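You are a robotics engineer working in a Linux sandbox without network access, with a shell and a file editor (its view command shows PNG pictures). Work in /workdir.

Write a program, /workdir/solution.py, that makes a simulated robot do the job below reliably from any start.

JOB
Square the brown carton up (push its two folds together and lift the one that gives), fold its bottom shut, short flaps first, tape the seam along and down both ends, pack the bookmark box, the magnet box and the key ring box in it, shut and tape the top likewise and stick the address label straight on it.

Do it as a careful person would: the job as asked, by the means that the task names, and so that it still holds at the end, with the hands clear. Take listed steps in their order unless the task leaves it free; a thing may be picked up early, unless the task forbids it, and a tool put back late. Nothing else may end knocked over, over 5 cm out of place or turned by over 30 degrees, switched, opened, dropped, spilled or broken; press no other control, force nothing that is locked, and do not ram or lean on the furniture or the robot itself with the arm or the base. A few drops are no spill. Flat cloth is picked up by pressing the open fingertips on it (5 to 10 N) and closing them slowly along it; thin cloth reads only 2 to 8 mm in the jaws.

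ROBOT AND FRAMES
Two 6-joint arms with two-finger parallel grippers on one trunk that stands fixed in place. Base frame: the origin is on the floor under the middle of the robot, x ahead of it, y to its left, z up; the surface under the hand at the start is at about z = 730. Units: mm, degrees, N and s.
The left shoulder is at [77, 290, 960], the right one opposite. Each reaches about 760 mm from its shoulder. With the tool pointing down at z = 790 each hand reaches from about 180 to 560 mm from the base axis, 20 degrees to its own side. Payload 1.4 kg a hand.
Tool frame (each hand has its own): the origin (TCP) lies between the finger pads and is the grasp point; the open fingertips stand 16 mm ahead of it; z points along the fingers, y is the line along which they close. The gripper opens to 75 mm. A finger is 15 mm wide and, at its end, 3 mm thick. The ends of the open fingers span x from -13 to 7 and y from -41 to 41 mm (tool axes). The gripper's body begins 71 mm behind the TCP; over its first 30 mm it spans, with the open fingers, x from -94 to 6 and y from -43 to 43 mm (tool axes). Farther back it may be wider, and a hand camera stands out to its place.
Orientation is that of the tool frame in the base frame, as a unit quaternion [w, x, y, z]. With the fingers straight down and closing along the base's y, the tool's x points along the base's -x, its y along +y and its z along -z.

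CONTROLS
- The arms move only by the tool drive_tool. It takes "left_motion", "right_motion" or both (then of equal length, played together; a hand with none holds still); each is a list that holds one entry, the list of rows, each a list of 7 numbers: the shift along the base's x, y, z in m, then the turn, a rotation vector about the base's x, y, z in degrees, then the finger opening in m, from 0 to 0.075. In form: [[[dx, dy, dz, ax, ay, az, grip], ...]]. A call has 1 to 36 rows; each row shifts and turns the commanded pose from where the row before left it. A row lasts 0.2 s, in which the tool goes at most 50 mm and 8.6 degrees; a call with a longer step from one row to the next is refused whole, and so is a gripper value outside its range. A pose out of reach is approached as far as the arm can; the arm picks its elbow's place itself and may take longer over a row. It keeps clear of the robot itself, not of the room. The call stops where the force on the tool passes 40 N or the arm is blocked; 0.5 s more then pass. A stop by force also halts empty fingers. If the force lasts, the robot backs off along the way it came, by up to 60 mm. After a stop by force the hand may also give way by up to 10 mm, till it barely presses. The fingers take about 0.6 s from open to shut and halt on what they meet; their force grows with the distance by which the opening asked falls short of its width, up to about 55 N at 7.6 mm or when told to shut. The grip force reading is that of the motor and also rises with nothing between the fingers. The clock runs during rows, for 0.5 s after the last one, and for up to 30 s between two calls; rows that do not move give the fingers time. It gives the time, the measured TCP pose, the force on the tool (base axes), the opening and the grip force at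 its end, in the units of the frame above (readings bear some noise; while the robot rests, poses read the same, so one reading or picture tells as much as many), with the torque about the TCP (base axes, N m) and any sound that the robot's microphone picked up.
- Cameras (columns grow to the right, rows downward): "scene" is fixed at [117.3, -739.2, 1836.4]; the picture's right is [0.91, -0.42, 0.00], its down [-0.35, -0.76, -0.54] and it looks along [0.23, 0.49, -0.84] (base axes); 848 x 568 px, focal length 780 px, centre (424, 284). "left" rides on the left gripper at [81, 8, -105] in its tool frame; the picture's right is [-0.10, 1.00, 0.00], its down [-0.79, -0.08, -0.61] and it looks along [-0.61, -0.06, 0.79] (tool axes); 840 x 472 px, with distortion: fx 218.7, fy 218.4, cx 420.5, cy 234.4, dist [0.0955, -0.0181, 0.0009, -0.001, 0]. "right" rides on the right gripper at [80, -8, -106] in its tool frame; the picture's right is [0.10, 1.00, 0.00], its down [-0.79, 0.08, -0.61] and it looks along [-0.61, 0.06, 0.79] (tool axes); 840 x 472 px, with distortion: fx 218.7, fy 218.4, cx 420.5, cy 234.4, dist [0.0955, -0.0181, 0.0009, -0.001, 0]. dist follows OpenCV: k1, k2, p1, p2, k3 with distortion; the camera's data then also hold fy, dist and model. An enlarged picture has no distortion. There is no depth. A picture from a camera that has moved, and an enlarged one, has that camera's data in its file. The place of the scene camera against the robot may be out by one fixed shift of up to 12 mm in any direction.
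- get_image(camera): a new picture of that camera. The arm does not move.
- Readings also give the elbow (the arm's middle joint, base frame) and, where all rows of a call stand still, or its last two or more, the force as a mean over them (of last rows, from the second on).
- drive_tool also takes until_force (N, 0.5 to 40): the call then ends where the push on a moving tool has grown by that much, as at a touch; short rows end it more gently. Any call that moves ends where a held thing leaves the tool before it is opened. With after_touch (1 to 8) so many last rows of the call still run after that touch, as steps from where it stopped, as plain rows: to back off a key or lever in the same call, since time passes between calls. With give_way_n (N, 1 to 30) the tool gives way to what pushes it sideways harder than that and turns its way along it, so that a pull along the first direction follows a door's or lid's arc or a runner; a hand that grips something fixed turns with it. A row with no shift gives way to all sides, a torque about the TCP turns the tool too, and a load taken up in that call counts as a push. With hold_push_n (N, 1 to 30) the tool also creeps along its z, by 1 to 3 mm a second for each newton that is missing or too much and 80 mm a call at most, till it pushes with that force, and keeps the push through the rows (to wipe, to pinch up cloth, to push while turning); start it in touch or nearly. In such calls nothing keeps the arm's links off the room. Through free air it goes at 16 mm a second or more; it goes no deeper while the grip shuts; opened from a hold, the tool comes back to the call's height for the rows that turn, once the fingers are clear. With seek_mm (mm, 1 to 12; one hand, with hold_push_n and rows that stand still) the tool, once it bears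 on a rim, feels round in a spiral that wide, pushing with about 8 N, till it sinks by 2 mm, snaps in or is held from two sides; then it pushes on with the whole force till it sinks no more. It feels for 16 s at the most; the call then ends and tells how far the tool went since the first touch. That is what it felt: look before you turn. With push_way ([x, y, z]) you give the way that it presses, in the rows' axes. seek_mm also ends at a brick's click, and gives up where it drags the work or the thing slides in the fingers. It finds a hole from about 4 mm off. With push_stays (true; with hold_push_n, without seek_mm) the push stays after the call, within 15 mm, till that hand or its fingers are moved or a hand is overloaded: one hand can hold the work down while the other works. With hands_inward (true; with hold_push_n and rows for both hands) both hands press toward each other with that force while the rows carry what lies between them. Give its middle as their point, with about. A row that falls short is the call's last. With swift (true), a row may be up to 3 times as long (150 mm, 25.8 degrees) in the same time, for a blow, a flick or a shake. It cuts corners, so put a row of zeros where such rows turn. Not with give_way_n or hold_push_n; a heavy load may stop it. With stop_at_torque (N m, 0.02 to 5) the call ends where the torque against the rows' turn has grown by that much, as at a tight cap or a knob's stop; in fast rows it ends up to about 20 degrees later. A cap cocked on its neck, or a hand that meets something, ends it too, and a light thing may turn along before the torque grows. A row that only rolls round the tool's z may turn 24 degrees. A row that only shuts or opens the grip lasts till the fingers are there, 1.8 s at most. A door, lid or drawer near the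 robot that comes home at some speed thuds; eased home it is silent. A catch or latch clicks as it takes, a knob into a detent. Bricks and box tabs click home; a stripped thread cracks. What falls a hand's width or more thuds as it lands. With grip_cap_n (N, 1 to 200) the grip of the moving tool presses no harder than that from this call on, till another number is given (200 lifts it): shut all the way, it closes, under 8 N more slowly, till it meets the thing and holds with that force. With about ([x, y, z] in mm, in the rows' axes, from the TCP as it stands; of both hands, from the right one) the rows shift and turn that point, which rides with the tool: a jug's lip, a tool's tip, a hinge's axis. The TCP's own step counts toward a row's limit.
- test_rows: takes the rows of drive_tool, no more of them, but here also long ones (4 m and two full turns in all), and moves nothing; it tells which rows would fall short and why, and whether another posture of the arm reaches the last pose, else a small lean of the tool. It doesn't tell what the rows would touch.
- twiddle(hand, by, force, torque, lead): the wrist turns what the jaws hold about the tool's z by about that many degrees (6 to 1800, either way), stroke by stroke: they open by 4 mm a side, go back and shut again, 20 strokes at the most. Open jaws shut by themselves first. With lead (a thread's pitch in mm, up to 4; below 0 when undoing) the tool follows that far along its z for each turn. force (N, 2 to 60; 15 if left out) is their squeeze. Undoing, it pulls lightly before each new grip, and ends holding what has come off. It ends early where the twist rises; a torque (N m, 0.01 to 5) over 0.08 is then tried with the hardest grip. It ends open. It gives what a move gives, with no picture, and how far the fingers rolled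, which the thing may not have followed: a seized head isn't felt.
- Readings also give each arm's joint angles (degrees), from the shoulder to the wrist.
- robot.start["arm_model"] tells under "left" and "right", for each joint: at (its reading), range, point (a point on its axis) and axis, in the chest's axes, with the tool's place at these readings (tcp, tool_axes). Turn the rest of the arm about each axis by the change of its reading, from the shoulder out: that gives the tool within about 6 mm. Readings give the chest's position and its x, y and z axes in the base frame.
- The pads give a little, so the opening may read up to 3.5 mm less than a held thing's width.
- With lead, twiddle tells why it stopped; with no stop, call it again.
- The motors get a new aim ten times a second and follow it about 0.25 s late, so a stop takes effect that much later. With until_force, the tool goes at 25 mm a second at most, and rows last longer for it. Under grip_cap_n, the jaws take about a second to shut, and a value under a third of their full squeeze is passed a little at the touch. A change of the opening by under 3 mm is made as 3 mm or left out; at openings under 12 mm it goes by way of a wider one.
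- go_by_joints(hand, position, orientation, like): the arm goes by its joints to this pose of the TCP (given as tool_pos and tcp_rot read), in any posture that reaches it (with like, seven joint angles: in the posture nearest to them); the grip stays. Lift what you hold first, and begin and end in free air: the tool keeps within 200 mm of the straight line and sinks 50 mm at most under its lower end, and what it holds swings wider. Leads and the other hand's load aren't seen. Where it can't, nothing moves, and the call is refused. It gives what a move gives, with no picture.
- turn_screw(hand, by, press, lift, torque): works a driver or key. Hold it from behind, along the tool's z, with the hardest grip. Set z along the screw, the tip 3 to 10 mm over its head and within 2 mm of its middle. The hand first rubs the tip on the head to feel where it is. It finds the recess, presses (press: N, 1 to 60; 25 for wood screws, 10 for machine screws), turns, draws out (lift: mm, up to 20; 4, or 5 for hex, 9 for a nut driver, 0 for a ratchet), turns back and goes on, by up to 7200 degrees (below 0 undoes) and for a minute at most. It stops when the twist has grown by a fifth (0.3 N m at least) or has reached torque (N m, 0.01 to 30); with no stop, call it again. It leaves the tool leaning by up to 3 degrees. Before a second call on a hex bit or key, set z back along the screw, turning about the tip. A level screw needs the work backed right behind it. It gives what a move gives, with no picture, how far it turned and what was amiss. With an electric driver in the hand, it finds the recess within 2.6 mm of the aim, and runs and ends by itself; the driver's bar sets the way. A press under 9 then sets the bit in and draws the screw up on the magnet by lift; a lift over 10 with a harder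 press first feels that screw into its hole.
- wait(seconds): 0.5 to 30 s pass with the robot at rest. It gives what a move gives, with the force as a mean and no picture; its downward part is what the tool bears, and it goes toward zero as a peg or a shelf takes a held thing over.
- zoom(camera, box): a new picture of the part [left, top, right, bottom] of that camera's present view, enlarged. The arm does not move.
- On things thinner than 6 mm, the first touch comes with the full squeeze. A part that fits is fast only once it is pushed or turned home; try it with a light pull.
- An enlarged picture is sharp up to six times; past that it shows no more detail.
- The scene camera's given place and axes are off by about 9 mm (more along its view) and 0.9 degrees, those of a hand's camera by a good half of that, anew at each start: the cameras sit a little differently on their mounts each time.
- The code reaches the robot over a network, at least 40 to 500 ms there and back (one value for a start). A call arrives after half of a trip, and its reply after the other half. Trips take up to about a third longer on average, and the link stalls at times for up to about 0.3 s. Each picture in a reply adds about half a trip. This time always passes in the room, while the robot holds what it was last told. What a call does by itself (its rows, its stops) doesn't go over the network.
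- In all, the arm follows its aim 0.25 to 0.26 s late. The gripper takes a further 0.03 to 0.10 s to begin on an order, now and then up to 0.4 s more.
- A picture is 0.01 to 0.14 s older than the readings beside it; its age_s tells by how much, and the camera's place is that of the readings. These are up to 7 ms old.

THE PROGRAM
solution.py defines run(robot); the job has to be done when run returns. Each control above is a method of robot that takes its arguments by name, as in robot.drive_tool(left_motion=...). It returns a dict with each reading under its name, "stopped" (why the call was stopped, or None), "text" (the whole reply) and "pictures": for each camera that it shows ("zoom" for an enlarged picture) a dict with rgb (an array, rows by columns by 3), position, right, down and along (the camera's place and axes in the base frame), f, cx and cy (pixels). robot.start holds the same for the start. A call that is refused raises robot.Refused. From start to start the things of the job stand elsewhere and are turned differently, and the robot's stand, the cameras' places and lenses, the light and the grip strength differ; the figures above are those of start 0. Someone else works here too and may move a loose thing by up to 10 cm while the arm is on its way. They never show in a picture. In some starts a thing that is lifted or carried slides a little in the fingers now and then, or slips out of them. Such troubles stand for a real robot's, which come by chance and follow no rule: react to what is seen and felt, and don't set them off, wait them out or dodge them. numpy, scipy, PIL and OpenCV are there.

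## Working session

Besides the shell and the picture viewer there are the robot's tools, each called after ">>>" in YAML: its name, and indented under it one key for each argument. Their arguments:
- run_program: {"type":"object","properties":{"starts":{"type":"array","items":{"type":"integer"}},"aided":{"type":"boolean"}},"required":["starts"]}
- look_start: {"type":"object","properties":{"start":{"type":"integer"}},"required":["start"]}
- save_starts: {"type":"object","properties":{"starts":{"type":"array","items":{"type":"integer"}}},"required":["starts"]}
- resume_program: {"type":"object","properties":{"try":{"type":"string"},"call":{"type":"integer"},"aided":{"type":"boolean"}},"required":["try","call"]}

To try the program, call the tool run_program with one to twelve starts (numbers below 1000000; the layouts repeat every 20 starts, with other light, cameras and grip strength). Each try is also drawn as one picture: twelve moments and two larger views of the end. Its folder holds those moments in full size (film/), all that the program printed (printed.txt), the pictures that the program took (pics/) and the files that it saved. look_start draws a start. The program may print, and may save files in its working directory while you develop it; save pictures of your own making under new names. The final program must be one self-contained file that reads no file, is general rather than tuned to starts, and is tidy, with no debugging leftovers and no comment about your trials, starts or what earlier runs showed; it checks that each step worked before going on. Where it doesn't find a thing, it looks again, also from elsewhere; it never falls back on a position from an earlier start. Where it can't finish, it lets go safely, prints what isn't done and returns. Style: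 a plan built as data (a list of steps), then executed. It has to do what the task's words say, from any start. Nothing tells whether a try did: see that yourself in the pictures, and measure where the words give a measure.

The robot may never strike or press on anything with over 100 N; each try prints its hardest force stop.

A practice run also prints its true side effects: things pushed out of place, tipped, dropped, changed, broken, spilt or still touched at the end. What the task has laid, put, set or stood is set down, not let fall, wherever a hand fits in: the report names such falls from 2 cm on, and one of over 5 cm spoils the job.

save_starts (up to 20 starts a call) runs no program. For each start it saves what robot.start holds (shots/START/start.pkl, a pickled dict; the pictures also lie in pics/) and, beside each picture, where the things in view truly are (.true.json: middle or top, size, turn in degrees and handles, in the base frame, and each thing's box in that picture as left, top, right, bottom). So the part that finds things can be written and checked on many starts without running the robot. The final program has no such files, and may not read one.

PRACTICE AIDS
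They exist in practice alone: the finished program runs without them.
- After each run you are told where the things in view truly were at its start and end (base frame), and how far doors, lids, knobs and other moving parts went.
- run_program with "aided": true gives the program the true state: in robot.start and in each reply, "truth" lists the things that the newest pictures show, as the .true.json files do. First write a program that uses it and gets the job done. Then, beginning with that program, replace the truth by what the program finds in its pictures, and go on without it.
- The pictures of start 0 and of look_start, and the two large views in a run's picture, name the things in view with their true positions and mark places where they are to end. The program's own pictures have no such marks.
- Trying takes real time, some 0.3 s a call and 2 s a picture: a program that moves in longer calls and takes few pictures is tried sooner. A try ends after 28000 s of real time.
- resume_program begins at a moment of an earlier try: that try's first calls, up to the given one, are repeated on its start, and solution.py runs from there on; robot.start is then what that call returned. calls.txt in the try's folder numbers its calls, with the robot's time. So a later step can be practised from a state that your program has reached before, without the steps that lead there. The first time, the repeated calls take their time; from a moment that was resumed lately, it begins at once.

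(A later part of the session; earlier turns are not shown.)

```bash
cd /workdir/dev; cat > g5.py <<'E'
exec(open('kin.py').read().split("if __name__")[0]); V=lambda *a:np.array(a,float); exec(open('c3.py').read())
def tool(az,tilt=0,roll=0): return Rz(az)@Ry(-tilt)@DOWN@Rz(roll)
TIP=V(3,0,16)
for c in((350,-100),(385,-96),(420,-100),(350,-30),(420,-30)):
  for yaw in(0,15,30,45):
    o=[]
    for h,s in(('left',1),('right',-1)):
      for tilt,pitch in((30,0),(40,0),(40,10),(40,20),(50,0),(50,10)):
        R=Rz(yaw)@Ry(-pitch)@tool(-90*s,tilt)
        P=[(0,150*s,975),(0,150*s,1020),(0,50*s,910),(0,70*s,865),(110*s,0,975),(20*s,15*s,912)]
        o.append(min(slack(h,V(*c,0)+Rz(yaw)@p-R@TIP,R,30,()) for p in P))
    print(c,yaw,np.array(o).round())
E
python3 g5.py
```

```text
(350, -100) 0 [-42. -32.  35.  48.  36.  46. -20. -23.   7.  18. -27.   2.]
(350, -100) 15 [-32.  36.  45.  49.  48.  43. -31. -37. -26. -22. -44. -35.]
(350, -100) 30 [ 27.  45.  47.  49.  42.  41. -46. -58. -43. -39. -53. -55.]
(350, -100) 45 [ 31.  44.  42.  39.  43.  43. -54. -43. -52. -54. -48. -49.]
(385, -96) 0 [-50. -40.  10.  42.   9.  40. -21. -23.   9.  21. -27.   4.]
(385, -96) 15 [-39.  23.  41.  52.  50.  49. -35. -41. -28.   0. -49. -37.]
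(385, -96) 30 [ 15.  43.  48.  51.  47.  45. -41. -57. -53. -37. -41. -51.]
(385, -96) 45 [ 30.  46.  44.  43.  47.  48. -47. -53. -45. -53. -58. -51.]
(420, -100) 0 [-59. -49. -39.  19. -39.   9. -24. -26.   7.  21. -30.   3.]
(420, -100) 15 [-48. -36.  19.  41.  31.  47. -46. -36. -33.   0. -45. -44.]
(420, -100) 30 [-38.  31.  43.  53.  54.  51. -43. -47. -38. -47. -51. -43.]
(420, -100) 45 [ 19.  46.  46.  46.  51.  52. -57. -63. -55. -47. -68. -62.]
(350, -30) 0 [-31.  18.  30.  41.  23.  34.   8.   9.  20.  32.   9.  20.]
(350, -30) 15 [ 22.  32.  39.  36.  39.  33. -25. -28.   5.  17. -32. -20.]
(350, -30) 30 [ 29.  40.  40.  37.  31.  29. -43. -52. -34. -23. -45. -44.]
(350, -30) 45 [ 30.  41.  40.  39.  30.  31. -41. -45. -48. -45. -49. -41.]
(420, -30) 0 [-49. -40.  14.  40. -32.  31.   2.   4.  18.  32.   5.  19.]
(420, -30) 15 [-38.  21.  39.  49.  40.  47. -41. -44. -22.  14. -49. -29.]
(420, -30) 30 [ 17.  40.  46.  47.  44.  41. -45. -47. -42. -34. -50. -41.]
(420, -30) 45 [ 30.  45.  46.  47.  41.  40. -60. -65. -56. -46. -70. -62.]
```

```bash
cd /workdir/dev; cat > c6.py <<'E'
def upright(b):
    """middle of the upright carton; axes: x across (away), y along the seam (left), z up"""
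    T=b.truth; l,r=V(*T['left wall']['centre']),V(*T['right wall']['centre']); d=l-r
    if d[1]<0: d=-d
    return (l+r)/2,Rz(np.degrees(np.arctan2(d[1],d[0]))-90)
def pick(h,way,cands,g):
    """way: (tip, obstacles)"""
    best=(-1e9,)
    for key,R in cands:
        m=1e9
        for p,obs in way:
            m=min(m,slack(h,p-R@TIP,R,g,()))
            if m<max(best[0],0): break
            P=hull(h,p-R@TIP,R,g,ik(h,p-R@TIP,R)[0]); P=P[np.linalg.norm(P[:,:3]-p,axis=1)>22+g/2]
            m=min([m]+[10+gap_to(P,B) for B in obs])
        if m>best[0]: best=(m,key,R)
    print('pick',h,best[:2]); return best[2]
def fold(b,short,peak,r=60,g=0,off=0):
    c,Q=upright(b); yaw=np.degrees(np.arctan2(Q[1,0],Q[0,0])); half,top=(111.7,47) if short else (81.7,51)
    out={'left':Q[:,1] if short else Q[:,0]}; out['right']=-out['left']; side={'left':1,'right':-1}
    def pt(h,phi,lift):
        n=out[h]; co,si=cs(phi); return c+n*(half-r*si+lift*co)+V(0,0,top+r*co+lift*si)+(Q[:,0]*off if short else Q[:,1]*side[h]*off)
    def obs(h,phi):
        n=out[h]; co,si=cs(phi); d=V(0,0,co)-n*si
        o=[box(c+n*half+[0,0,top]+40*d,frame(d,np.cross([0,0,1],n)),[77 if short else 107,1.7,40])]
        if short: o+=[box(c+Q[:,0]*k*81.7,Q,[1.7,110,131]) for k in(1,-1)]+[box(c-n*100,Q,[300,100,500])]
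        elif phi>45: o+=[box(c-n*100,Q,[100,300,500])]
        return o
    R={h:pick(h,[(pt(h,0,45)+[0,0,30],[])]+[(pt(h,f,3),obs(h,f)) for f in(45,90,peak)],[((az,t,ro),Q@tool(az,t,ro)) for az in range(-180,180,15) for t in(10,20,30,40,50) for ro in range(-90,91,30)],g) for h in H}
    at=lambda phi,lift,up=0:{h:(pt(h,phi,lift)-R[h]@TIP+[0,0,up],R[h],g) for h in H}
    travel(b,**at(0,45,30)); b.go(at(0,45),at(0,20),tag='beside')
    for a,e in((0,30),(30,60),(60,90),(90,peak)):
        b.go(*[at(f,3) for f in np.linspace(a,e,4)[1:]],v=8,tag=f'fold{e}')
    b.look(); b.go(*[at(f,5) for f in(90,70)],at(70,5,60),v=10,tag='off'); b.wait(3); b.show('rest')
E
sed -i 's/fold(b,True,135)/fold(b,True,135,off=20)/' t17.py; ./mk c1.py c3.py c4.py c5.py c6.py t17.py; time ./dry 029_start7 -1; grep pick /tmp/dry/log.txt
```

```text
dry ok
pick left (np.float64(13.449538617620748), (-120, 20, 30))
pick right (np.float64(3.6873614621846684), (45, 40, 30))
real	0m0.938s
user	0m1.092s
sys	0m0.040s
```

>>> resume_program:
  try: "029_start7"
  call: 52
  aided: true

```text
start 7: the program ran to its end; ended at 114 s after 13 calls; force stops 0; side effects: none; picture: runs/030_start7/film.png
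truly, at the start (base frame, mm): brown carton middle [443.0, -89.0, 732.0], turned -87.0 degrees; bookmark box middle [459.0, 279.0, 742.0], turned 51.0 degrees; brown carton inside top [399.0, -92.0, 813.0], turned -87.0 degrees; magnet box middle [523.0, 127.0, 746.0], turned 24.0 degrees; key ring box middle [373.0, 126.0, 744.0], turned -145.0 degrees; address label middle [695.0, 114.0, 805.0], turned -94.0 degrees; brown carton left bottom flap middle [354.0, -64.0, 738.0], turned to 0.0 degrees (shut 90.0, open 0.0); brown carton front bottom flap middle [352.0, -94.0, 732.0], turned to 0.0 degrees (shut 90.0, open 0.0); brown carton left wall middle [441.0, -59.0, 738.0], turned to 2.0 degrees (shut 90.0, open 0.0); brown carton back bottom flap middle [361.0, -254.0, 741.0], turned to 0.0 degrees (shut 90.0, open 0.0); brown carton right bottom flap middle [367.0, -284.0, 735.0], turned to -0.0 degrees (shut 90.0, open 0.0); brown carton back wall middle [452.0, -249.0, 741.0], turned to 178.0 degrees (shut 90.0, open 0.0); brown carton left top flap middle [529.0, -54.0, 738.0], turned to 0.0 degrees (shut 90.0, open 0.0); brown carton front top flap middle [534.0, -84.0, 732.0], turned to 0.0 degrees (shut 90.0, open 0.0); brown carton right wall middle [454.0, -279.0, 735.0], turned to 2.0 degrees (shut 90.0, open 0.0); chipboard gift tag middle [170.0, 690.0, 761.0], turned 6.0 degrees
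truly, at the end (base frame, mm): brown carton middle [381.0, -155.0, 861.0], turned 33.0 degrees; bookmark box middle [459.0, 279.0, 742.0], turned 51.0 degrees; brown carton inside top [337.0, -86.0, 906.0], turned 33.0 degrees; key ring box middle [373.0, 126.0, 744.0], turned -145.0 degrees; address label middle [695.0, 114.0, 805.0], turned -94.0 degrees; teal tape gun middle [439.0, -498.0, 759.0], turned 3.0 degrees; brown carton left bottom flap middle [310.0, -136.0, 949.0], turned to 1.1 degrees (shut 90.0, open 0.0); chipboard gift tag middle [170.0, 690.0, 761.0], turned 6.0 degrees; chipboard gift tag middle [340.0, 690.0, 761.0], turned -7.0 degrees; brown carton back bottom flap middle [426.0, 1.0, 953.0], turned to 0.9 degrees (shut 90.0, open 0.0); brown carton front bottom flap middle [381.0, -154.0, 953.0], turned to 0.6 degrees (shut 90.0, open 0.0); brown carton left wall middle [309.0, -136.0, 861.0], turned to 40.2 degrees (shut 90.0, open 0.0)
truly, parts that move: brown carton left bottom flap turns from 90 (shut) to 0 (open) degrees: 0 at the start, 0 to 12.2 on the way, 1.1 at the end; brown carton front bottom flap turns from 90 (shut) to 0 (open) degrees: 0 at the start, -5.4 to 0.6 on the way, 0.6 at the end; brown carton left wall turns from 90 (shut) to 0 (open) degrees: 2 at the start, 2 to 68 on the way, 40.2 at the end; brown carton back bottom flap turns from 90 (shut) to 0 (open) degrees: 0 at the start, -10.8 to 1.5 on the way, 0.9 at the end; brown carton right bottom flap turns from 90 (shut) to 0 (open) degrees: -0 at the start, -0 to 5.9 on the way, 0.8 at the end; brown carton back wall turns from 90 (shut) to 0 (open) degrees: 178 at the start, 112 to 178 on the way, 140.3 at the end; brown carton left top flap turns from 90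 (shut) to 0 (open) degrees: 0 at the start, 0 to 0 on the way, 0 at the end; brown carton front top flap turns from 90 (shut) to 0 (open) degrees: 0 at the start, -0.5 to 1.4 on the way, -0.3 at the end
```

```bash
cd /workdir; dev/L 200; python3 dev/mont.py - pics 2 0.7 -2:
```

```text
#2 start t=88 L[ 443.   -56.7 1016.3] F[ 0.6 -1.4  0.3] g40 R[ 172.1 -540.3 1019.1] F[ 0.1 -1.3  0.3] g18 in[372, -65, 906] y-56 w66 b:0,-0,0,2 t:0,0,1,0
pick left (np.float64(13.449538617620748), (-120, 20, 30))
pick right (np.float64(3.6873614621846684), (45, 40, 30))
#4 beside t=94 L[326.8  29.2 984.8] F[-0.4  1.1 -0.3] g0 R[ 472.  -204.1  982.1] F[ 2.1 -0.4  1.1] g0 in[372, -65, 906] y-56 w66 b:0,-0,0,2 t:0,0,1,0
#5 fold30 t=97 L[348.6  -5.8 980.2] F[-3.8  3.9  5.3] g0 R[ 452.  -169.   973.5] F[ 3.1 -2.1  0.4] g0 in[388, -39, 906] y-36 w54 b:12,6,-5,-2 t:0,0,0,1
#6 fold60 t=99 L[362.6 -25.4 957.8] F[-2.1  3.3 -0.5] g0 R[ 439.  -148.1  953.8] F[ 3.  -1.5  0.6] g0 in[376, -23, 906] y-18 w24 b:3,1,-2,-1 t:0,0,-0,0
#7 fold90 t=100 L[371.  -38.6 930.2] F[-0.9 -0.1  5. ] g0 R[ 431.1 -138.8  926.8] F[ 1.5 -1.4  1. ] g0 in[344, -35, 906] y-4 w15 b:2,2,-2,-1 t:0,0,-0,-1
#8 fold135 t=102 L[361.6 -25.2 882.8] F[ 1.1 -1.7  0. ] g0 R[ 437.9 -145.6  886.9] F[-0.7 -0.8  5.3] g0 in[341, -99, 907] y33 w32 b:1,1,-0,-0 t:0,0,-0,0
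#10 off t=106 L[ 368.2  -33.2 1009.5] F[-1.3  1.5 -2.2] g0 R[ 431.2 -142.2 1005.9] F[ 0.  -0.2 -0.7] g0 in[339, -91, 908] y33 w40 b:1,1,1,1 t:0,0,-0,0
#11 rest t=110 L[ 368.2  -33.2 1009.6] F[-1.8  1.2 -2.2] g0 R[ 431.2 -142.2 1005.9] F[-0.2  0.1 -1. ] g0 in[339, -91, 908] y33 w40 b:1,1,1,1 t:0,0,-0,0
#13 x t=114 L[ 252.2  381.2 1039.9] F[ 0.2 -0.1 -0.3] g0 R[ 168.2 -541.5 1019.4] F[ 0.5 -0.5  1.1] g0 in[337, -86, 906] y33 w40 b:1,1,1,1 t:0,0,-0,0
/workdir/runs/030_start7 2 (1186, 397)
```

View /workdir/w/a.png

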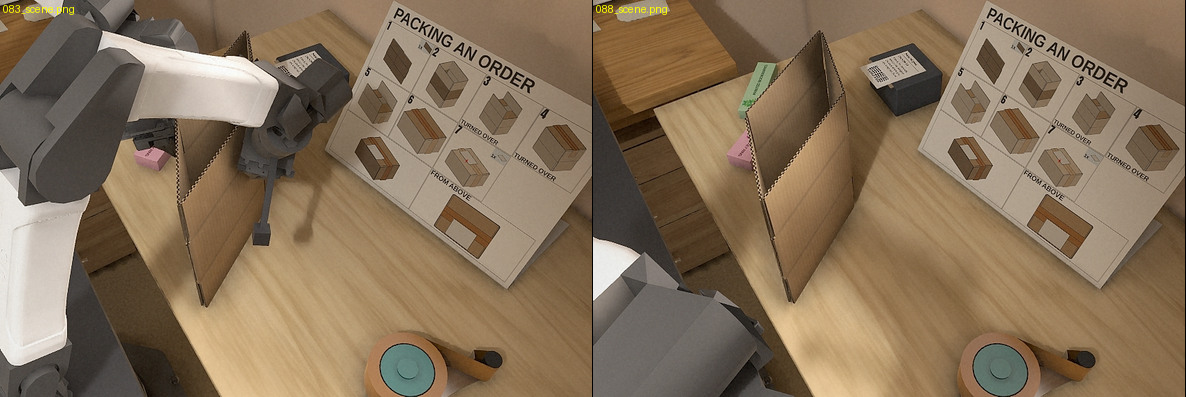

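```bash
cd /workdir/dev; cat >> c6.py <<'E'
def shear(b,spot,yaw1,peak=150):
    c,Q=upright(b); th=b.truth['left wall']['now']; yaw=np.degrees(np.arctan2(Q[1,0],Q[0,0]))
    def at(c,yaw,th,up=0,g=0,back=0):
        R=tool(yaw+th-90,25); return {h:(V(c[0],c[1],730+258-22+up)+Rz(yaw)@[0,k*111.7,0]+Rz(yaw+th-90)@[-10,0,0]-back*R[:,2],R,g) for h,k in(('left',1),('right',-1))}
    travel(b,**at(c,yaw,th,15,75,50)); b.go(at(c,yaw,th,0,75),tag='at flaps'); b.go(at(c,yaw,th,0,0),grip_cap_n=200,tag='pinch')
    b.go(at(spot,0,90,8),v=15,tag='square')
    for t in(120,peak): b.go(at(spot,-(t-90)*.6,t,8),v=15,tag=f'shear{t}')
    b.look(); b.go(at(spot,-18,120,8),at(spot,yaw1,95,8),v=15,tag='back'); b.go(at(spot,yaw1,90,0),v=5,tag='down')
    b.go(at(spot,yaw1,90,0,70),lax=True); b.go(at(spot,yaw1,90,15,70,45),tag='free')
E
cat > t17.py <<'E'
def run(robot):
    b=Bot(robot); b.look('left');b.look(); b.show('start')
    shear(b,(380,-80),0); travel(b,**PARK); b.look(); b.show('x')
E
./mk c1.py c3.py c4.py c5.py c6.py t17.py;  ./dry 029_start7 -1
```

```text
dry ok
```

>>> resume_program:
  try: "029_start7"
  call: 52
  aided: true

```text
start 7: the program ran to its end; ended at 108 s after 15 calls; force stops 0; side effects: none; picture: runs/031_start7/film.png
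truly, at the start (base frame, mm): brown carton middle [443.0, -89.0, 732.0], turned -87.0 degrees; bookmark box middle [459.0, 279.0, 742.0], turned 51.0 degrees; brown carton inside top [399.0, -92.0, 813.0], turned -87.0 degrees; magnet box middle [523.0, 127.0, 746.0], turned 24.0 degrees; key ring box middle [373.0, 126.0, 744.0], turned -145.0 degrees; address label middle [695.0, 114.0, 805.0], turned -94.0 degrees; brown carton left bottom flap middle [354.0, -64.0, 738.0], turned to 0.0 degrees (shut 90.0, open 0.0); brown carton front bottom flap middle [352.0, -94.0, 732.0], turned to 0.0 degrees (shut 90.0, open 0.0); brown carton left wall middle [441.0, -59.0, 738.0], turned to 2.0 degrees (shut 90.0, open 0.0); brown carton back bottom flap middle [361.0, -254.0, 741.0], turned to 0.0 degrees (shut 90.0, open 0.0); brown carton right bottom flap middle [367.0, -284.0, 735.0], turned to -0.0 degrees (shut 90.0, open 0.0); brown carton back wall middle [452.0, -249.0, 741.0], turned to 178.0 degrees (shut 90.0, open 0.0); brown carton left top flap middle [529.0, -54.0, 738.0], turned to 0.0 degrees (shut 90.0, open 0.0); brown carton front top flap middle [534.0, -84.0, 732.0], turned to 0.0 degrees (shut 90.0, open 0.0); brown carton right wall middle [454.0, -279.0, 735.0], turned to 2.0 degrees (shut 90.0, open 0.0); chipboard gift tag middle [170.0, 690.0, 761.0], turned 6.0 degrees
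truly, at the end (base frame, mm): brown carton middle [299.0, -80.0, 861.0], turned -86.0 degrees; bookmark box middle [459.0, 279.0, 742.0], turned 51.0 degrees; brown carton inside top [381.0, -74.0, 906.0], turned -86.0 degrees; magnet box middle [523.0, 127.0, 746.0], turned 24.0 degrees; address label middle [695.0, 114.0, 805.0], turned -94.0 degrees; brown carton left bottom flap middle [374.0, 31.0, 949.0], turned to 0.6 degrees (shut 90.0, open 0.0); teal tape gun middle [439.0, -498.0, 759.0], turned 3.0 degrees; brown carton right bottom flap middle [389.0, -191.0, 949.0], turned to 0.2 degrees (shut 90.0, open 0.0); brown carton left wall middle [374.0, 32.0, 861.0], turned to 85.7 degrees (shut 90.0, open 0.0); chipboard gift tag middle [170.0, 690.0, 761.0], turned 6.0 degrees; chipboard gift tag middle [340.0, 690.0, 761.0], turned -7.0 degrees; brown carton right wall middle [389.0, -191.0, 861.0], turned to 85.7 degrees (shut 90.0, open 0.0)
truly, parts that move: brown carton left bottom flap turns from 90 (shut) to 0 (open) degrees: 0 at the start, -0.8 to 4.3 on the way, 0.6 at the end; brown carton front bottom flap turns from 90 (shut) to 0 (open) degrees: 0 at the start, -0.7 to 0.1 on the way, -0.7 at the end; brown carton left wall turns from 90 (shut) to 0 (open) degrees: 2 at the start, 2 to 135 on the way, 85.7 at the end; brown carton back bottom flap turns from 90 (shut) to 0 (open) degrees: 0 at the start, -1.5 to 1.5 on the way, -1.4 at the end; brown carton right bottom flap turns from 90 (shut) to 0 (open) degrees: -0 at the start, -0.2 to 3.2 on the way, 0.2 at the end; brown carton back wall turns from 90 (shut) to 0 (open) degrees: 178 at the start, 45 to 178 on the way, 94.3 at the end; brown carton left top flap turns from 90 (shut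) to 0 (open) degrees: 0 at the start, 0 to 0 on the way, -0 at the end; brown carton front top flap turns from 90 (shut) to 0 (open) degrees: 0 at the start, 0 to 1.4 on the way, -0 at the end
```

```bash
cd /workdir; dev/L 200; python3 dev/mont.py - pics 2 0.7 -2:
```

```text
#2 start t=88 L[ 443.   -56.7 1016.3] F[ 0.6 -1.4  0.3] g40 R[ 172.1 -540.3 1019.1] F[ 0.1 -1.3  0.3] g18 in[372, -65, 906] y-56 w66 b:0,-0,0,2 t:?,0,1,0
#4 at flaps t=93 L[312.   -3.7 969.1] F[ 0.1  1.1 -0.2] g75 R[ 434.5 -191.5  967.5] F[ 0.3 -0.2  1.1] g75 in[372, -65, 906] y-56 w66 b:0,-0,0,2 t:?,0,1,0
#5 pinch t=95 L[313.3  -5.5 967.5] F[ 0.2 -0.1 -0.3] g2 R[ 434.1 -190.2  966.9] F[-0.8  0.2  0.9] g2 in[373, -66, 906] y-57 w66 b:0,2,0,2 t:?,0,1,0
#6 square t=96 L[371.6  29.9 975. ] F[-0.1 -1.2 -0.4] g2 R[ 366.9 -189.5  973.4] F[0.3 0.8 0.3] g2 in[381, -83, 913] y-91 w91 b:-0,2,0,2 t:?,0,0,0
#7 shear120 t=98 L[407.6  19.5 975.3] F[-3.4 -0.1 -1. ] g2 R[ 332.9 -187.8  973.9] F[ 1.5  1.6 -0.9] g2 in[379, -127, 913] y-109 w120 b:-1,2,0,2 t:?,0,0,0
#8 shear150 t=99 L[421.1  13.3 974.2] F[-9.1  2.4 -1.3] g3 R[ 315.3 -175.3  976.6] F[ 7.4  0.2 -0.9] g3 in[374, -141, 914] y-117 w135 b:4,3,-1,-2 t:?,0,0,0
#10 back t=101 L[363.5  30.  971.1] F[ 1.3 -2.2  0.5] g2 R[ 375.3 -189.6  976.3] F[-1.6  0.5 -2.1] g2 in[380, -82, 913] y-87 w92 b:2,-0,-1,-2 t:0,0,0,0
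#11 down t=102 L[364.   32.3 966.3] F[-0.5 -2.2  5.8] g2 R[ 376.8 -187.4  970.1] F[-1.5  1.7 -0.5] g2 in[382, -74, 908] y-86 w86 b:1,-0,-1,-2 t:0,0,-0,3
#13 free t=105 L[ 352.2   32.4 1019.9] F[-0.4  0.6 -1. ] g70 R[ 348.  -192.1 1019. ] F[ 0.4 -1.  -1.1] g70 in[381, -74, 906] y-86 w86 b:1,0,-1,-1 t:-0,0,-0,2
#15 x t=108 L[ 254.4  380.5 1041.4] F[ 0.3 -0.8  0.1] g70 R[ 167.3 -542.8 1017.4] F[ 0.6 -2.   0. ] g70 in[381, -74, 906] y-86 w86 b:1,0,-1,-1 t:-0,0,-0,2
/workdir/runs/031_start7 2 (1186, 397)
```

View /workdir/w/a.png

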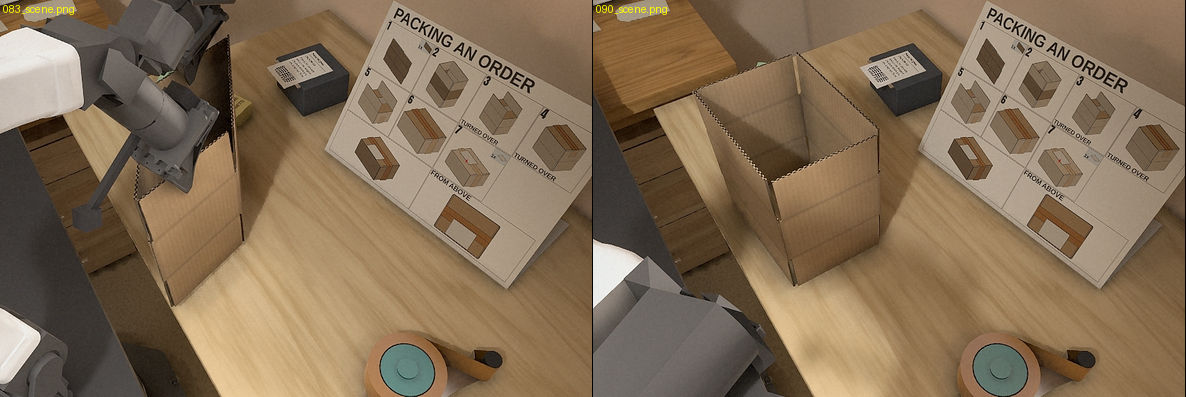

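```bash
cd /workdir/dev; cat > c7.py <<'E'
SIDE={'left':1,'right':-1}
def fold(b,short,peak,r=60,g=0,off=0,tilt=35,pitch=18,zc=None):
    c,Q=upright(b); half,top=(111.7,47) if short else (81.7,51)
    out={h:(Q[:,1] if short else Q[:,0])*k for h,k in SIDE.items()}
    def pt(h,phi,lift):
        n=out[h]; co,si=cs(phi); return c+n*(half-r*si+lift*co)+V(0,0,top+r*co+lift*si)+(Q[:,0]*off if short else Q[:,1]*SIDE[h]*off*min(1,max(0,phi-20)/30))
    R={h:Q@Ry(-pitch)@tool(-90*k,tilt) for h,k in SIDE.items()}
    at=lambda phi,lift,up=0:{h:(pt(h,phi,lift)-R[h]@TIP+[0,0,up],R[h],g) for h in H}
    travel(b,**at(0,40,45)); b.go(at(0,40),at(0,20),tag='beside')
    for a,e in((0,30),(30,60),(60,90),(90,peak)):
        b.go(*[at(f,3) for f in np.linspace(a,e,4)[1:]],v=8,tag=f'fold{e}')
    b.look(); b.go(*[at(f,5) for f in(90,70)],at(70,5,75),v=10,tag='off'); b.wait(3); b.show('rest')
E
cat > t18.py <<'E'
def run(robot):
    b=Bot(robot); b.look('left');b.look(); b.show('start')
    fold(b,True,135,g=50,off=12,tilt=30); b.look('left'); b.show('x')
    fold(b,False,100,off=22,tilt=40);  travel(b,**PARK); b.look(); b.show('x')
E
./mk c1.py c3.py c4.py c5.py c6.py c7.py t18.py;  ./dry 031_start7 -1;  tail -1 ../runs/031_start7/calls.txt
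```

```text
dry ok
67 108.0 s get_image
```

>>> resume_program:
  try: "031_start7"
  call: 67
  aided: true

```text
start 7: the program crashed; ended at 141 s after 19 calls; force stops 1, the hardest at 49 N; side effects: order carton front bottom is still touched; order carton back bottom is still touched; picture: runs/032_start7/film.png
truly, at the start (base frame, mm): brown carton middle [443.0, -89.0, 732.0], turned -87.0 degrees; bookmark box middle [459.0, 279.0, 742.0], turned 51.0 degrees; brown carton inside top [399.0, -92.0, 813.0], turned -87.0 degrees; magnet box middle [523.0, 127.0, 746.0], turned 24.0 degrees; key ring box middle [373.0, 126.0, 744.0], turned -145.0 degrees; address label middle [695.0, 114.0, 805.0], turned -94.0 degrees; brown carton left bottom flap middle [354.0, -64.0, 738.0], turned to 0.0 degrees (shut 90.0, open 0.0); brown carton front bottom flap middle [352.0, -94.0, 732.0], turned to 0.0 degrees (shut 90.0, open 0.0); brown carton left wall middle [441.0, -59.0, 738.0], turned to 2.0 degrees (shut 90.0, open 0.0); brown carton back bottom flap middle [361.0, -254.0, 741.0], turned to 0.0 degrees (shut 90.0, open 0.0); brown carton right bottom flap middle [367.0, -284.0, 735.0], turned to -0.0 degrees (shut 90.0, open 0.0); brown carton back wall middle [452.0, -249.0, 741.0], turned to 178.0 degrees (shut 90.0, open 0.0); brown carton left top flap middle [529.0, -54.0, 738.0], turned to 0.0 degrees (shut 90.0, open 0.0); brown carton front top flap middle [534.0, -84.0, 732.0], turned to 0.0 degrees (shut 90.0, open 0.0); brown carton right wall middle [454.0, -279.0, 735.0], turned to 2.0 degrees (shut 90.0, open 0.0); chipboard gift tag middle [170.0, 690.0, 761.0], turned 6.0 degrees
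truly, at the end (base frame, mm): brown carton middle [327.0, -93.0, 858.0], turned -74.0 degrees; brown carton inside top [405.0, -71.0, 904.0], turned -74.0 degrees; magnet box middle [523.0, 127.0, 746.0], turned 24.0 degrees; address label middle [695.0, 114.0, 805.0], turned -94.0 degrees; brown carton front bottom flap middle [331.0, -92.0, 949.0], turned to 7.2 degrees (shut 90.0, open 0.0); brown carton back bottom flap middle [482.0, -48.0, 952.0], turned to 1.6 degrees (shut 90.0, open 0.0); brown carton right bottom flap middle [426.0, -141.0, 918.0], turned to 73.0 degrees (shut 90.0, open 0.0); brown carton left bottom flap middle [384.0, 0.0, 919.0], turned to 71.6 degrees (shut 90.0, open 0.0); brown carton back wall middle [484.0, -48.0, 860.0], turned to 90.2 degrees (shut 90.0, open 0.0); brown carton right wall middle [437.0, -178.0, 859.0], turned to 89.8 degrees (shut 90.0, open 0.0); brown carton front top flap middle [315.0, -97.0, 769.0], turned to -19.7 degrees (shut 90.0, open 0.0); brown carton left wall middle [374.0, 37.0, 859.0], turned to 89.8 degrees (shut 90.0, open 0.0); brown carton right top flap middle [438.0, -177.0, 772.0], turned to 0.4 degrees (shut 90.0, open 0.0); brown carton left top flap middle [376.0, 37.0, 772.0], turned to -0.0 degrees (shut 90.0, open 0.0); brown carton back top flap middle [478.0, -50.0, 770.0], turned to 12.0 degrees (shut 90.0, open 0.0); label feeder middle [720.0, 112.0, 767.0], turned -94.0 degrees
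truly, parts that move: brown carton left bottom flap turns from 90 (shut) to 0 (open) degrees: 0 at the start, -0.8 to 136.5 on the way, 71.6 at the end; brown carton front bottom flap turns from 90 (shut) to 0 (open) degrees: 0 at the start, -1 to 8.4 on the way, 7.2 at the end; brown carton left wall turns from 90 (shut) to 0 (open) degrees: 2 at the start, 2 to 135 on the way, 89.8 at the end; brown carton back bottom flap turns from 90 (shut) to 0 (open) degrees: 0 at the start, -1.5 to 8.8 on the way, 1.6 at the end; brown carton right bottom flap turns from 90 (shut) to 0 (open) degrees: -0 at the start, -0.2 to 139.5 on the way, 73 at the end; brown carton back wall turns from 90 (shut) to 0 (open) degrees: 178 at the start, 45 to 178 on the way, 90.2 at the end; brown carton left top flap turns from 90 (shut) to 0 (open) degrees: 0 at the start, 0 to 0 on the way, -0 at the end; brown carton front top flap turns from 90 (shut) to 0 (open) degrees: 0 at the start, -19.7 to 1.4 on the way, -19.7 at the end
Traceback (most recent call last):
  File "solution.py", line 355, in run
    fold(b,False,100,off=22,tilt=40);  travel(b,**PARK); b.look(); b.show('x')
    ~~~~^^^^^^^^^^^^^^^^^^^^^^^^^^^^
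  File "solution.py", line 350, in fold
    b.go(*[at(f,3) for f in np.linspace(a,e,4)[1:]],v=8,tag=f'fold{e}')
    ~~~~^^^^^^^^^^^^^^^^^^^^^^^^^^^^^^^^^^^^^^^^^^^^^^^^^^^^^^^^^^^^^^^
  File "solution.py", line 101, in go
    if s.r['stopped'] and 'until_force' not in kw and not lax: s.show('STOP '+s.r['stopped']); s.look(); raise RuntimeError(s.r['stopped'])
                                                                                                         ^^^^^^^^^^^^^^^^^^^^^^^^^^^^^^^^^^
RuntimeError: stopped in row 2 (right hand): the force on the tool passed its limit at 49 N (the readings are from after the stop); the commanded pose is now the measured one
```

```bash
cd /workdir; dev/L 200; python3 dev/mont.py - pics 2 0.7 -4:
```

```text
#2 start t=108 L[ 253.9  380.9 1041.2] F[-0.7 -0.1 -0.4] g70 R[ 167.3 -542.6 1017.4] F[ 0.2 -1.4  0.3] g70 in[381, -74, 906] y-86 w86 b:1,0,?,? t:?,?,?,?
#4 beside t=114 L[375.1  59.2 981. ] F[-0.1  0.6  0.2] g50 R[ 397.7 -214.7  984.8] F[ 1.1 -0.2  1. ] g50 in[381, -74, 906] y-86 w86 b:1,0,-1,-1 t:-0,0,?,2
#5 fold30 t=117 L[378.5  26.8 971. ] F[-1.5  7.3  1.2] g50 R[ 394.7 -181.6  975.8] F[ 0.9 -5.9  1.9] g50 in[382, -77, 906] y-86 w87 b:20,24,-1,-1 t:-0,0,?,2
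#6 fold60 t=119 L[379.    4.2 951. ] F[-1.2  6.6  2.5] g50 R[ 394.  -156.   956.4] F[-0.1 -3.8  3.1] g50 in[382, -77, 906] y-86 w87 b:60,63,-1,-1 t:-0,0,?,2
#7 fold90 t=120 L[385.7 -19.1 929.3] F[0.  0.4 3.8] g50 R[ 396.8 -137.8  930.2] F[-0.6 -1.7  3.4] g50 in[384, -77, 906] y-86 w88 b:98,102,-1,-2 t:-0,0,?,3
#8 fold135 t=122 L[385.8 -14.  886.9] F[ 0.9 -2.5  2.1] g50 R[ 396.2 -144.8  887.9] F[1.  1.2 2.1] g50 in[382, -77, 906] y-86 w88 b:136,139,-1,-2 t:-0,0,?,2
#10 off t=126 L[ 381.6  -17.4 1022.1] F[-0.4  0.5 -1.9] g50 R[ 393.6 -138.7 1024.7] F[-0.3 -0.4 -0.7] g50 in[382, -77, 906] y-86 w88 b:72,73,-1,-2 t:-0,0,0,1
#11 rest t=130 L[ 381.5  -17.4 1022.2] F[-0.8  0.1 -1.8] g50 R[ 393.6 -138.7 1024.7] F[-0.5 -0.1 -1.1] g50 in[382, -77, 906] y-86 w88 b:72,73,-1,-2 t:-0,0,0,1
#12 x t=130 L[ 381.5  -17.4 1022.2] F[-0.8  0.1 -1.8] g50 R[ 393.6 -138.7 1024.7] F[-0.5 -0.1 -1.1] g50 in[382, -77, 906] y-86 w88 b:72,73,-1,-2 t:-0,0,0,1
#14 beside t=133 L[477.4 -65.2 983.5] F[ 2.6 -0.7  0.7] g0 R[275.8 -95.8 986.7] F[-0.5 -0.4 -0.2] g0 in[379, -78, 906] y-86 w88 b:72,73,-1,0 t:-0,0,0,1
#15 fold30 t=136 L[457.  -62.9 993.7] F[10.8 -1.3  2.2] g0 R[302.8 -94.5 978.9] F[-11.9  -0.4   7.3] g0 in[383, -78, 906] y-84 w90 b:72,73,8,8 t:-0,0,-1,2
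#16 fold60 t=137 L[451.9 -49.2 991.1] F[12.8  3.7  8.9] g0 R[ 310.1 -112.4  954.2] F[-12.8  -3.   10.9] g0 in[386, -76, 906] y-74 w90 b:72,73,8,8 t:-0,0,-4,3
#17 fold90 t=139 L[467.3 -46.7 987.4] F[16.6 10.2 14.4] g0 R[ 326.2 -111.4  931.3] F[-14.3  -8.7  26.7] g0 in[405, -71, 903] y-74 w90 b:72,73,7,9 t:-0,0,-19,13
  >> fold100 18 stopped in row 2 (right hand): the force on the tool passed its limit at 49 N (the readings are from after the stop); the commanded pose is now the measured one
#18 STOP stopped in row 2 (right hand): the force on the tool passed its limit at 49 N (the readings are from after the stop); the commanded pose is now the measured one t=140 L[478.2 -45.3 999.6] F[-
/workdir/runs/032_start7 4 (1186, 794)
```

View /workdir/w/a.png

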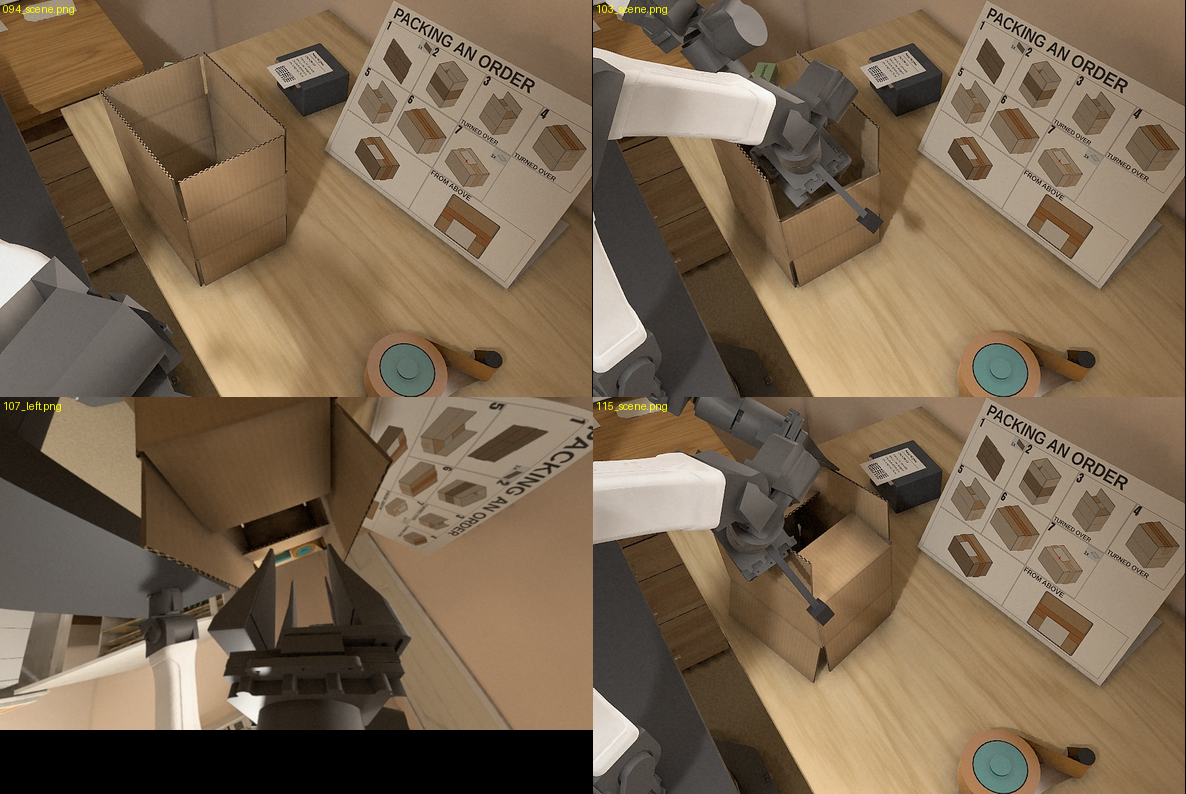

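```bash
cd /workdir/dev; grep -n wait ../runs/032_start7/calls.txt; cat > t19.py <<'E'
def run(robot):
    b=Bot(robot); b.look('left');b.look(); b.show('start'); c,Q=upright(b); r=52
    out={h:Q[:,1]*k for h,k in SIDE.items()}
    def pt(h,phi,lift):
        n=out[h]; co,si=cs(phi); return c+n*(111.7-r*si+lift*co)+V(0,0,47+r*co+lift*si)+Q[:,0]*12
    R={h:Q@Ry(-18)@tool(-90*k,30) for h,k in SIDE.items()}
    at=lambda phi,lift,up=0:{h:(pt(h,phi,lift)-R[h]@TIP+[0,0,up],R[h],30) for h in H}
    for peak,hold in((130,0),(130,25),(142,0),(152,0),(165,0)):
        b.go(*[at(f,3) for f in(70,90,110,peak-10,peak)],v=10,tag=f'peak{peak}')
        if hold: b.wait(hold)
        b.go(*[at(f,5) for f in(110,90,70)],at(70,5,15),v=12,tag='off')
    b.wait(25); b.show('rest')
E
./mk c1.py c3.py c4.py c5.py c6.py c7.py t19.py;  ./dry 032_start7 7
```

```text
78:78 130.2 s wait
dry ok
```

>>> resume_program:
  try: "032_start7"
  call: 78
  aided: true

```text
start 7: the program ran to its end; ended at 209 s after 14 calls; force stops 0; side effects: none; picture: runs/033_start7/film.png
truly, at the start (base frame, mm): brown carton middle [443.0, -89.0, 732.0], turned -87.0 degrees; bookmark box middle [459.0, 279.0, 742.0], turned 51.0 degrees; brown carton inside top [399.0, -92.0, 813.0], turned -87.0 degrees; magnet box middle [523.0, 127.0, 746.0], turned 24.0 degrees; key ring box middle [373.0, 126.0, 744.0], turned -145.0 degrees; address label middle [695.0, 114.0, 805.0], turned -94.0 degrees; brown carton left bottom flap middle [354.0, -64.0, 738.0], turned to 0.0 degrees (shut 90.0, open 0.0); brown carton front bottom flap middle [352.0, -94.0, 732.0], turned to 0.0 degrees (shut 90.0, open 0.0); brown carton left wall middle [441.0, -59.0, 738.0], turned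 to 2.0 degrees (shut 90.0, open 0.0); brown carton back bottom flap middle [361.0, -254.0, 741.0], turned to 0.0 degrees (shut 90.0, open 0.0); brown carton right bottom flap middle [367.0, -284.0, 735.0], turned to -0.0 degrees (shut 90.0, open 0.0); brown carton back wall middle [452.0, -249.0, 741.0], turned to 178.0 degrees (shut 90.0, open 0.0); brown carton left top flap middle [529.0, -54.0, 738.0], turned to 0.0 degrees (shut 90.0, open 0.0); brown carton front top flap middle [534.0, -84.0, 732.0], turned to 0.0 degrees (shut 90.0, open 0.0); brown carton right wall middle [454.0, -279.0, 735.0], turned to 2.0 degrees (shut 90.0, open 0.0); chipboard gift tag middle [170.0, 690.0, 761.0], turned 6.0 degrees
truly, at the end (base frame, mm): brown carton middle [300.0, -84.0, 861.0], turned -87.0 degrees; bookmark box middle [459.0, 279.0, 742.0], turned 51.0 degrees; brown carton inside top [381.0, -79.0, 906.0], turned -87.0 degrees; address label middle [695.0, 114.0, 805.0], turned -94.0 degrees; brown carton left bottom flap middle [376.0, -11.0, 914.0], turned to 81.6 degrees (shut 90.0, open 0.0); brown carton right bottom flap middle [387.0, -154.0, 908.0], turned to 90.1 degrees (shut 90.0, open 0.0); brown carton back bottom flap middle [464.0, -81.0, 953.0], turned to -1.4 degrees (shut 90.0, open 0.0); brown carton right wall middle [388.0, -194.0, 861.0], turned to 87.6 degrees (shut 90.0, open 0.0); brown carton left wall middle [375.0, 29.0, 861.0], turned to 87.6 degrees (shut 90.0, open 0.0); brown carton front bottom flap middle [299.0, -84.0, 953.0], turned to -1.0 degrees (shut 90.0, open 0.0); brown carton back wall middle [463.0, -81.0, 861.0], turned to 92.4 degrees (shut 90.0, open 0.0); brown carton right top flap middle [388.0, -194.0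, 774.0], turned to 0.4 degrees (shut 90.0, open 0.0); brown carton left top flap middle [375.0, 29.0, 774.0], turned to -0.0 degrees (shut 90.0, open 0.0); brown carton back top flap middle [463.0, -81.0, 770.0], turned to 1.1 degrees (shut 90.0, open 0.0); brown carton front top flap middle [299.0, -84.0, 770.0], turned to -0.5 degrees (shut 90.0, open 0.0); teal tape gun middle [439.0, -498.0, 759.0], turned 3.0 degrees
truly, parts that move: brown carton left bottom flap turns from 90 (shut) to 0 (open) degrees: 0 at the start, 0 to 143.3 on the way, 81.6 at the end; brown carton front bottom flap turns from 90 (shut) to 0 (open) degrees: 0 at the start, -1 to 0 on the way, -1 at the end; brown carton left wall turns from 90 (shut) to 0 (open) degrees: 2 at the start, 2 to 87.6 on the way, 87.6 at the end; brown carton back bottom flap turns from 90 (shut) to 0 (open) degrees: 0 at the start, -1.5 to 0 on the way, -1.4 at the end; brown carton right bottom flap turns from 90 (shut) to 0 (open) degrees: -0 at the start, -0 to 145.2 on the way, 90.1 at the end; brown carton back wall turns from 90 (shut) to 0 (open) degrees: 178 at the start, 92.4 to 178 on the way, 92.4 at the end; brown carton left top flap turns from 90 (shut) to 0 (open) degrees: 0 at the start, 0 to 0 on the way, -0 at the end; brown carton front top flap turns from 90 (shut) to 0 (open) degrees: 0 at the start, -4.6 to 0.1 on the way, -0.5 at the end
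```

```bash
cd /workdir; dev/L 200
```

```text
#2 start t=130 L[ 381.5  -17.2 1021.9] F[-1.3  0.6 -1.2] g50 R[ 393.5 -138.8 1025. ] F[-1.2  0.8 -1.6] g50 in[382, -77, 906] y-86 w88 b:72,73,-1,-2 t:-0,0,0,1
#3 peak130 t=134 L[388.7 -10.5 897.6] F[ 1.  -1.1  3.2] g30 R[ 398.  -149.4  895.7] F[-0.2  0.8  2.5] g30 in[382, -77, 906] y-86 w88 b:129,135,-1,-2 t:-0,0,0,2
#4 off t=137 L[385.7 -11.2 958.5] F[-1.   1.4  0.1] g30 R[ 393.3 -148.7  959.3] F[-0.6 -0.5 -0.6] g30 in[382, -77, 906] y-86 w88 b:72,75,-1,-2 t:-0,0,0,2
#5 peak130 t=139 L[387.7 -11.5 898.6] F[ 0.2 -1.   2.8] g30 R[ 397.6 -150.4  896.1] F[0.3 1.1 2.1] g30 in[382, -77, 906] y-86 w88 b:127,135,-1,-2 t:-0,0,0,2
#7 off t=167 L[384.  -11.2 959.2] F[ 0.  -0.8 -1.8] g30 R[ 394.4 -148.9  958.6] F[ 0.6 -0.2 -0.5] g30 in[382, -77, 906] y-86 w88 b:74,91,-1,-2 t:-0,0,0,2
#8 peak142 t=169 L[387.3  -3.8 889.1] F[ 0.2 -2.3  2.3] g30 R[ 399.9 -157.5  888.1] F[0.4 2.5 4.4] g30 in[383, -77, 906] y-86 w88 b:140,145,-1,-2 t:-0,0,0,2
#9 off t=172 L[384.4 -11.8 958.8] F[-0.4 -0.4 -1.1] g30 R[ 394.  -150.2  957.7] F[-0.2  1.  -0.4] g30 in[382, -77, 906] y-86 w88 b:77,83,-1,-2 t:-0,0,0,1
#10 peak152 t=174 L[389.1  -0.4 886.2] F[ 1.3 -2.7  5.3] g30 R[ 400.4 -156.4  888.2] F[-0.8  4.9 12.6] g30 in[384, -77, 906] y-86 w88 b:143,142,-1,-2 t:-0,0,-1,3
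#11 off t=177 L[384.4 -10.9 959.1] F[ 0.2  0.4 -0.4] g30 R[ 394.9 -149.4  957.3] F[-0.4 -0.2 -1.7] g30 in[382, -78, 906] y-87 w88 b:80,84,-1,-2 t:-0,0,-0,1
#12 peak165 t=180 L[393.1   0.2 889.1] F[ 0.2 -4.7  7.6] g30 R[ 406.  -157.5  890.8] F[-2.8  6.8 18.9] g30 in[389, -77, 906] y-87 w88 b:140,138,-1,-1 t:-0,0,-5,6
#13 off t=183 L[383.7 -10.4 958.3] F[ 0.5  0.5 -0.2] g30 R[ 395.6 -149.4  957.7] F[-0.3  1.2  0.3] g30 in[381, -79, 906] y-87 w88 b:82,90,-1,-1 t:-0,0,-0,1
#14 rest t=208 L[383.8 -10.4 958.4] F[-0.1 -1.2  0.2] g30 R[ 395.7 -149.3  957.8] F[-0.3  0.1 -0.4] g30 in[381, -79, 906] y-87 w88 b:82,90,-1,-1 t:-0,0,-0,1
```

```bash
cd /workdir/dev; tail -1 ../runs/033_start7/calls.txt; cat > t20.py <<'E'
def run(robot):
    b=Bot(robot); b.look('left');b.look(); b.show('start'); b.go({h:(b.cmd[h][0]+[0,0,60],) for h in H})
    fold(b,False,100,off=22,tilt=40);  travel(b,**PARK); b.look(); b.show('x')
E
./mk c1.py c3.py c4.py c5.py c6.py c7.py t20.py;  ./dry 033_start7 -1
```

```text
92 208.4 s wait
dry ok
```

>>> resume_program:
  try: "033_start7"
  call: 92
  aided: true

```text
start 7: the program ran to its end; ended at 232 s after 14 calls; force stops 0; side effects: none; picture: runs/034_start7/film.png
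truly, at the start (base frame, mm): brown carton middle [443.0, -89.0, 732.0], turned -87.0 degrees; bookmark box middle [459.0, 279.0, 742.0], turned 51.0 degrees; brown carton inside top [399.0, -92.0, 813.0], turned -87.0 degrees; magnet box middle [523.0, 127.0, 746.0], turned 24.0 degrees; key ring box middle [373.0, 126.0, 744.0], turned -145.0 degrees; address label middle [695.0, 114.0, 805.0], turned -94.0 degrees; brown carton left bottom flap middle [354.0, -64.0, 738.0], turned to 0.0 degrees (shut 90.0, open 0.0); brown carton front bottom flap middle [352.0, -94.0, 732.0], turned to 0.0 degrees (shut 90.0, open 0.0); brown carton left wall middle [441.0, -59.0, 738.0], turned to 2.0 degrees (shut 90.0, open 0.0); brown carton back bottom flap middle [361.0, -254.0, 741.0], turned to 0.0 degrees (shut 90.0, open 0.0); brown carton right bottom flap middle [367.0, -284.0, 735.0], turned to -0.0 degrees (shut 90.0, open 0.0); brown carton back wall middle [452.0, -249.0, 741.0], turned to 178.0 degrees (shut 90.0, open 0.0); brown carton left top flap middle [529.0, -54.0, 738.0], turned to 0.0 degrees (shut 90.0, open 0.0); brown carton front top flap middle [534.0, -84.0, 732.0], turned to 0.0 degrees (shut 90.0, open 0.0); brown carton right wall middle [454.0, -279.0, 735.0], turned to 2.0 degrees (shut 90.0, open 0.0); chipboard gift tag middle [170.0, 690.0, 761.0], turned 6.0 degrees
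truly, at the end (base frame, mm): brown carton middle [356.0, -86.0, 861.0], turned -75.0 degrees; bookmark box middle [459.0, 279.0, 742.0], turned 51.0 degrees; brown carton inside top [435.0, -65.0, 906.0], turned -75.0 degrees; magnet box middle [523.0, 127.0, 746.0], turned 24.0 degrees; key ring box middle [373.0, 126.0, 744.0], turned -145.0 degrees; address label middle [695.0, 114.0, 805.0], turned -94.0 degrees; teal tape gun middle [439.0, -498.0, 759.0], turned 3.0 degrees; brown carton left wall middle [407.0, 43.0, 861.0], turned to 89.3 degrees (shut 90.0, open 0.0); chipboard gift tag middle [170.0, 690.0, 761.0], turned 6.0 degrees; chipboard gift tag middle [340.0, 690.0, 761.0], turned -7.0 degrees; brown carton left bottom flap middle [417.0, 3.0, 912.0], turned to 83.9 degrees (shut 90.0, open 0.0)
truly, parts that move: brown carton left bottom flap turns from 90 (shut) to 0 (open) degrees: 0 at the start, 0 to 143.3 on the way, 83.9 at the end; brown carton front bottom flap turns from 90 (shut) to 0 (open) degrees: 0 at the start, -1 to 8.5 on the way, -0 at the end; brown carton left wall turns from 90 (shut) to 0 (open) degrees: 2 at the start, 2 to 89.3 on the way, 89.3 at the end; brown carton back bottom flap turns from 90 (shut) to 0 (open) degrees: 0 at the start, -1.5 to 38.7 on the way, 30.6 at the end; brown carton right bottom flap turns from 90 (shut) to 0 (open) degrees: -0 at the start, -0 to 145.2 on the way, 85.9 at the end; brown carton back wall turns from 90 (shut) to 0 (open) degrees: 178 at the start, 90.7 to 178 on the way, 90.7 at the end; brown carton left top flap turns from 90 (shut) to 0 (open) degrees: 0 at the start, 0 to 0 on the way, -0 at the end; brown carton front top flap turns from 90 (shut) to 0 (open) degrees: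 0 at the start, -19.6 to 0.1 on the way, -7.3 at the end
```

```bash
cd /workdir; dev/L 200
```

```text
#2 start t=208 L[383.8 -10.1 958.4] F[-0.8  0.  -1.3] g30 R[ 395.7 -149.2  958. ] F[-0.3  1.  -1.5] g30 in[381, -79, 906] y-87 w88 b:82,90,-1,-1 t:-0,0,-0,1
#5 beside t=213 L[477.9 -67.4 987.7] F[ 2.9 -1.1  1.4] g0 R[274.4 -99.4 987. ] F[-0.4 -0.7 -0.7] g0 in[381, -79, 906] y-87 w88 b:82,90,-1,-0 t:-0,0,-0,1
#6 fold30 t=215 L[448.5 -65.6 990.5] F[ 5.4 -1.3  2. ] g0 R[ 306.  -102.   975.7] F[-5.7  0.8  1.1] g0 in[387, -80, 906] y-84 w89 b:82,85,8,18 t:-0,0,-0,2
#7 fold60 t=217 L[439.9 -55.2 984.9] F[7.1 1.7 7.8] g0 R[ 316.3 -116.3  952.1] F[-7.7 -0.9  3.8] g0 in[393, -74, 906] y-76 w89 b:82,86,7,26 t:-0,0,-0,2
#8 fold90 t=219 L[415.8 -55.6 946.3] F[4.8 4.  5.6] g0 R[ 345.8 -112.8  933.2] F[-10.3  -3.5  14.4] g0 in[426, -64, 903] y-75 w89 b:85,87,1,39 t:-0,1,-20,16
#9 fold100 t=220 L[412.6 -59.1 940. ] F[ 4.2  4.7 11.4] g0 R[ 350.3 -112.9  927.8] F[-16.7  -7.2  30. ] g0 in[432, -64, 902] y-75 w89 b:84,86,-1,31 t:-0,1,-19,19
#11 off t=224 L[ 403.8  -50.7 1028.5] F[-1.6  0.8 -0.4] g0 R[ 352.3 -116.7 1027. ] F[-0.2  0.9 -1. ] g0 in[435, -65, 906] y-75 w89 b:84,86,-0,31 t:-0,1,-7,6
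#12 rest t=227 L[ 403.9  -50.7 1028.5] F[-0.5  1.1 -0.3] g0 R[ 352.3 -116.6 1027. ] F[-0.8 -0.3 -0.9] g0 in[435, -65, 906] y-75 w89 b:84,86,-0,31 t:-0,1,-7,6
#14 x t=232 L[ 250.4  380.7 1041.9] F[0.3 0.2 0.8] g0 R[ 170.7 -542.3 1020.5] F[ 0.7 -1.8  0.5] g0 in[435, -65, 906] y-75 w89 b:84,86,-0,31 t:-0,1,-7,6
```

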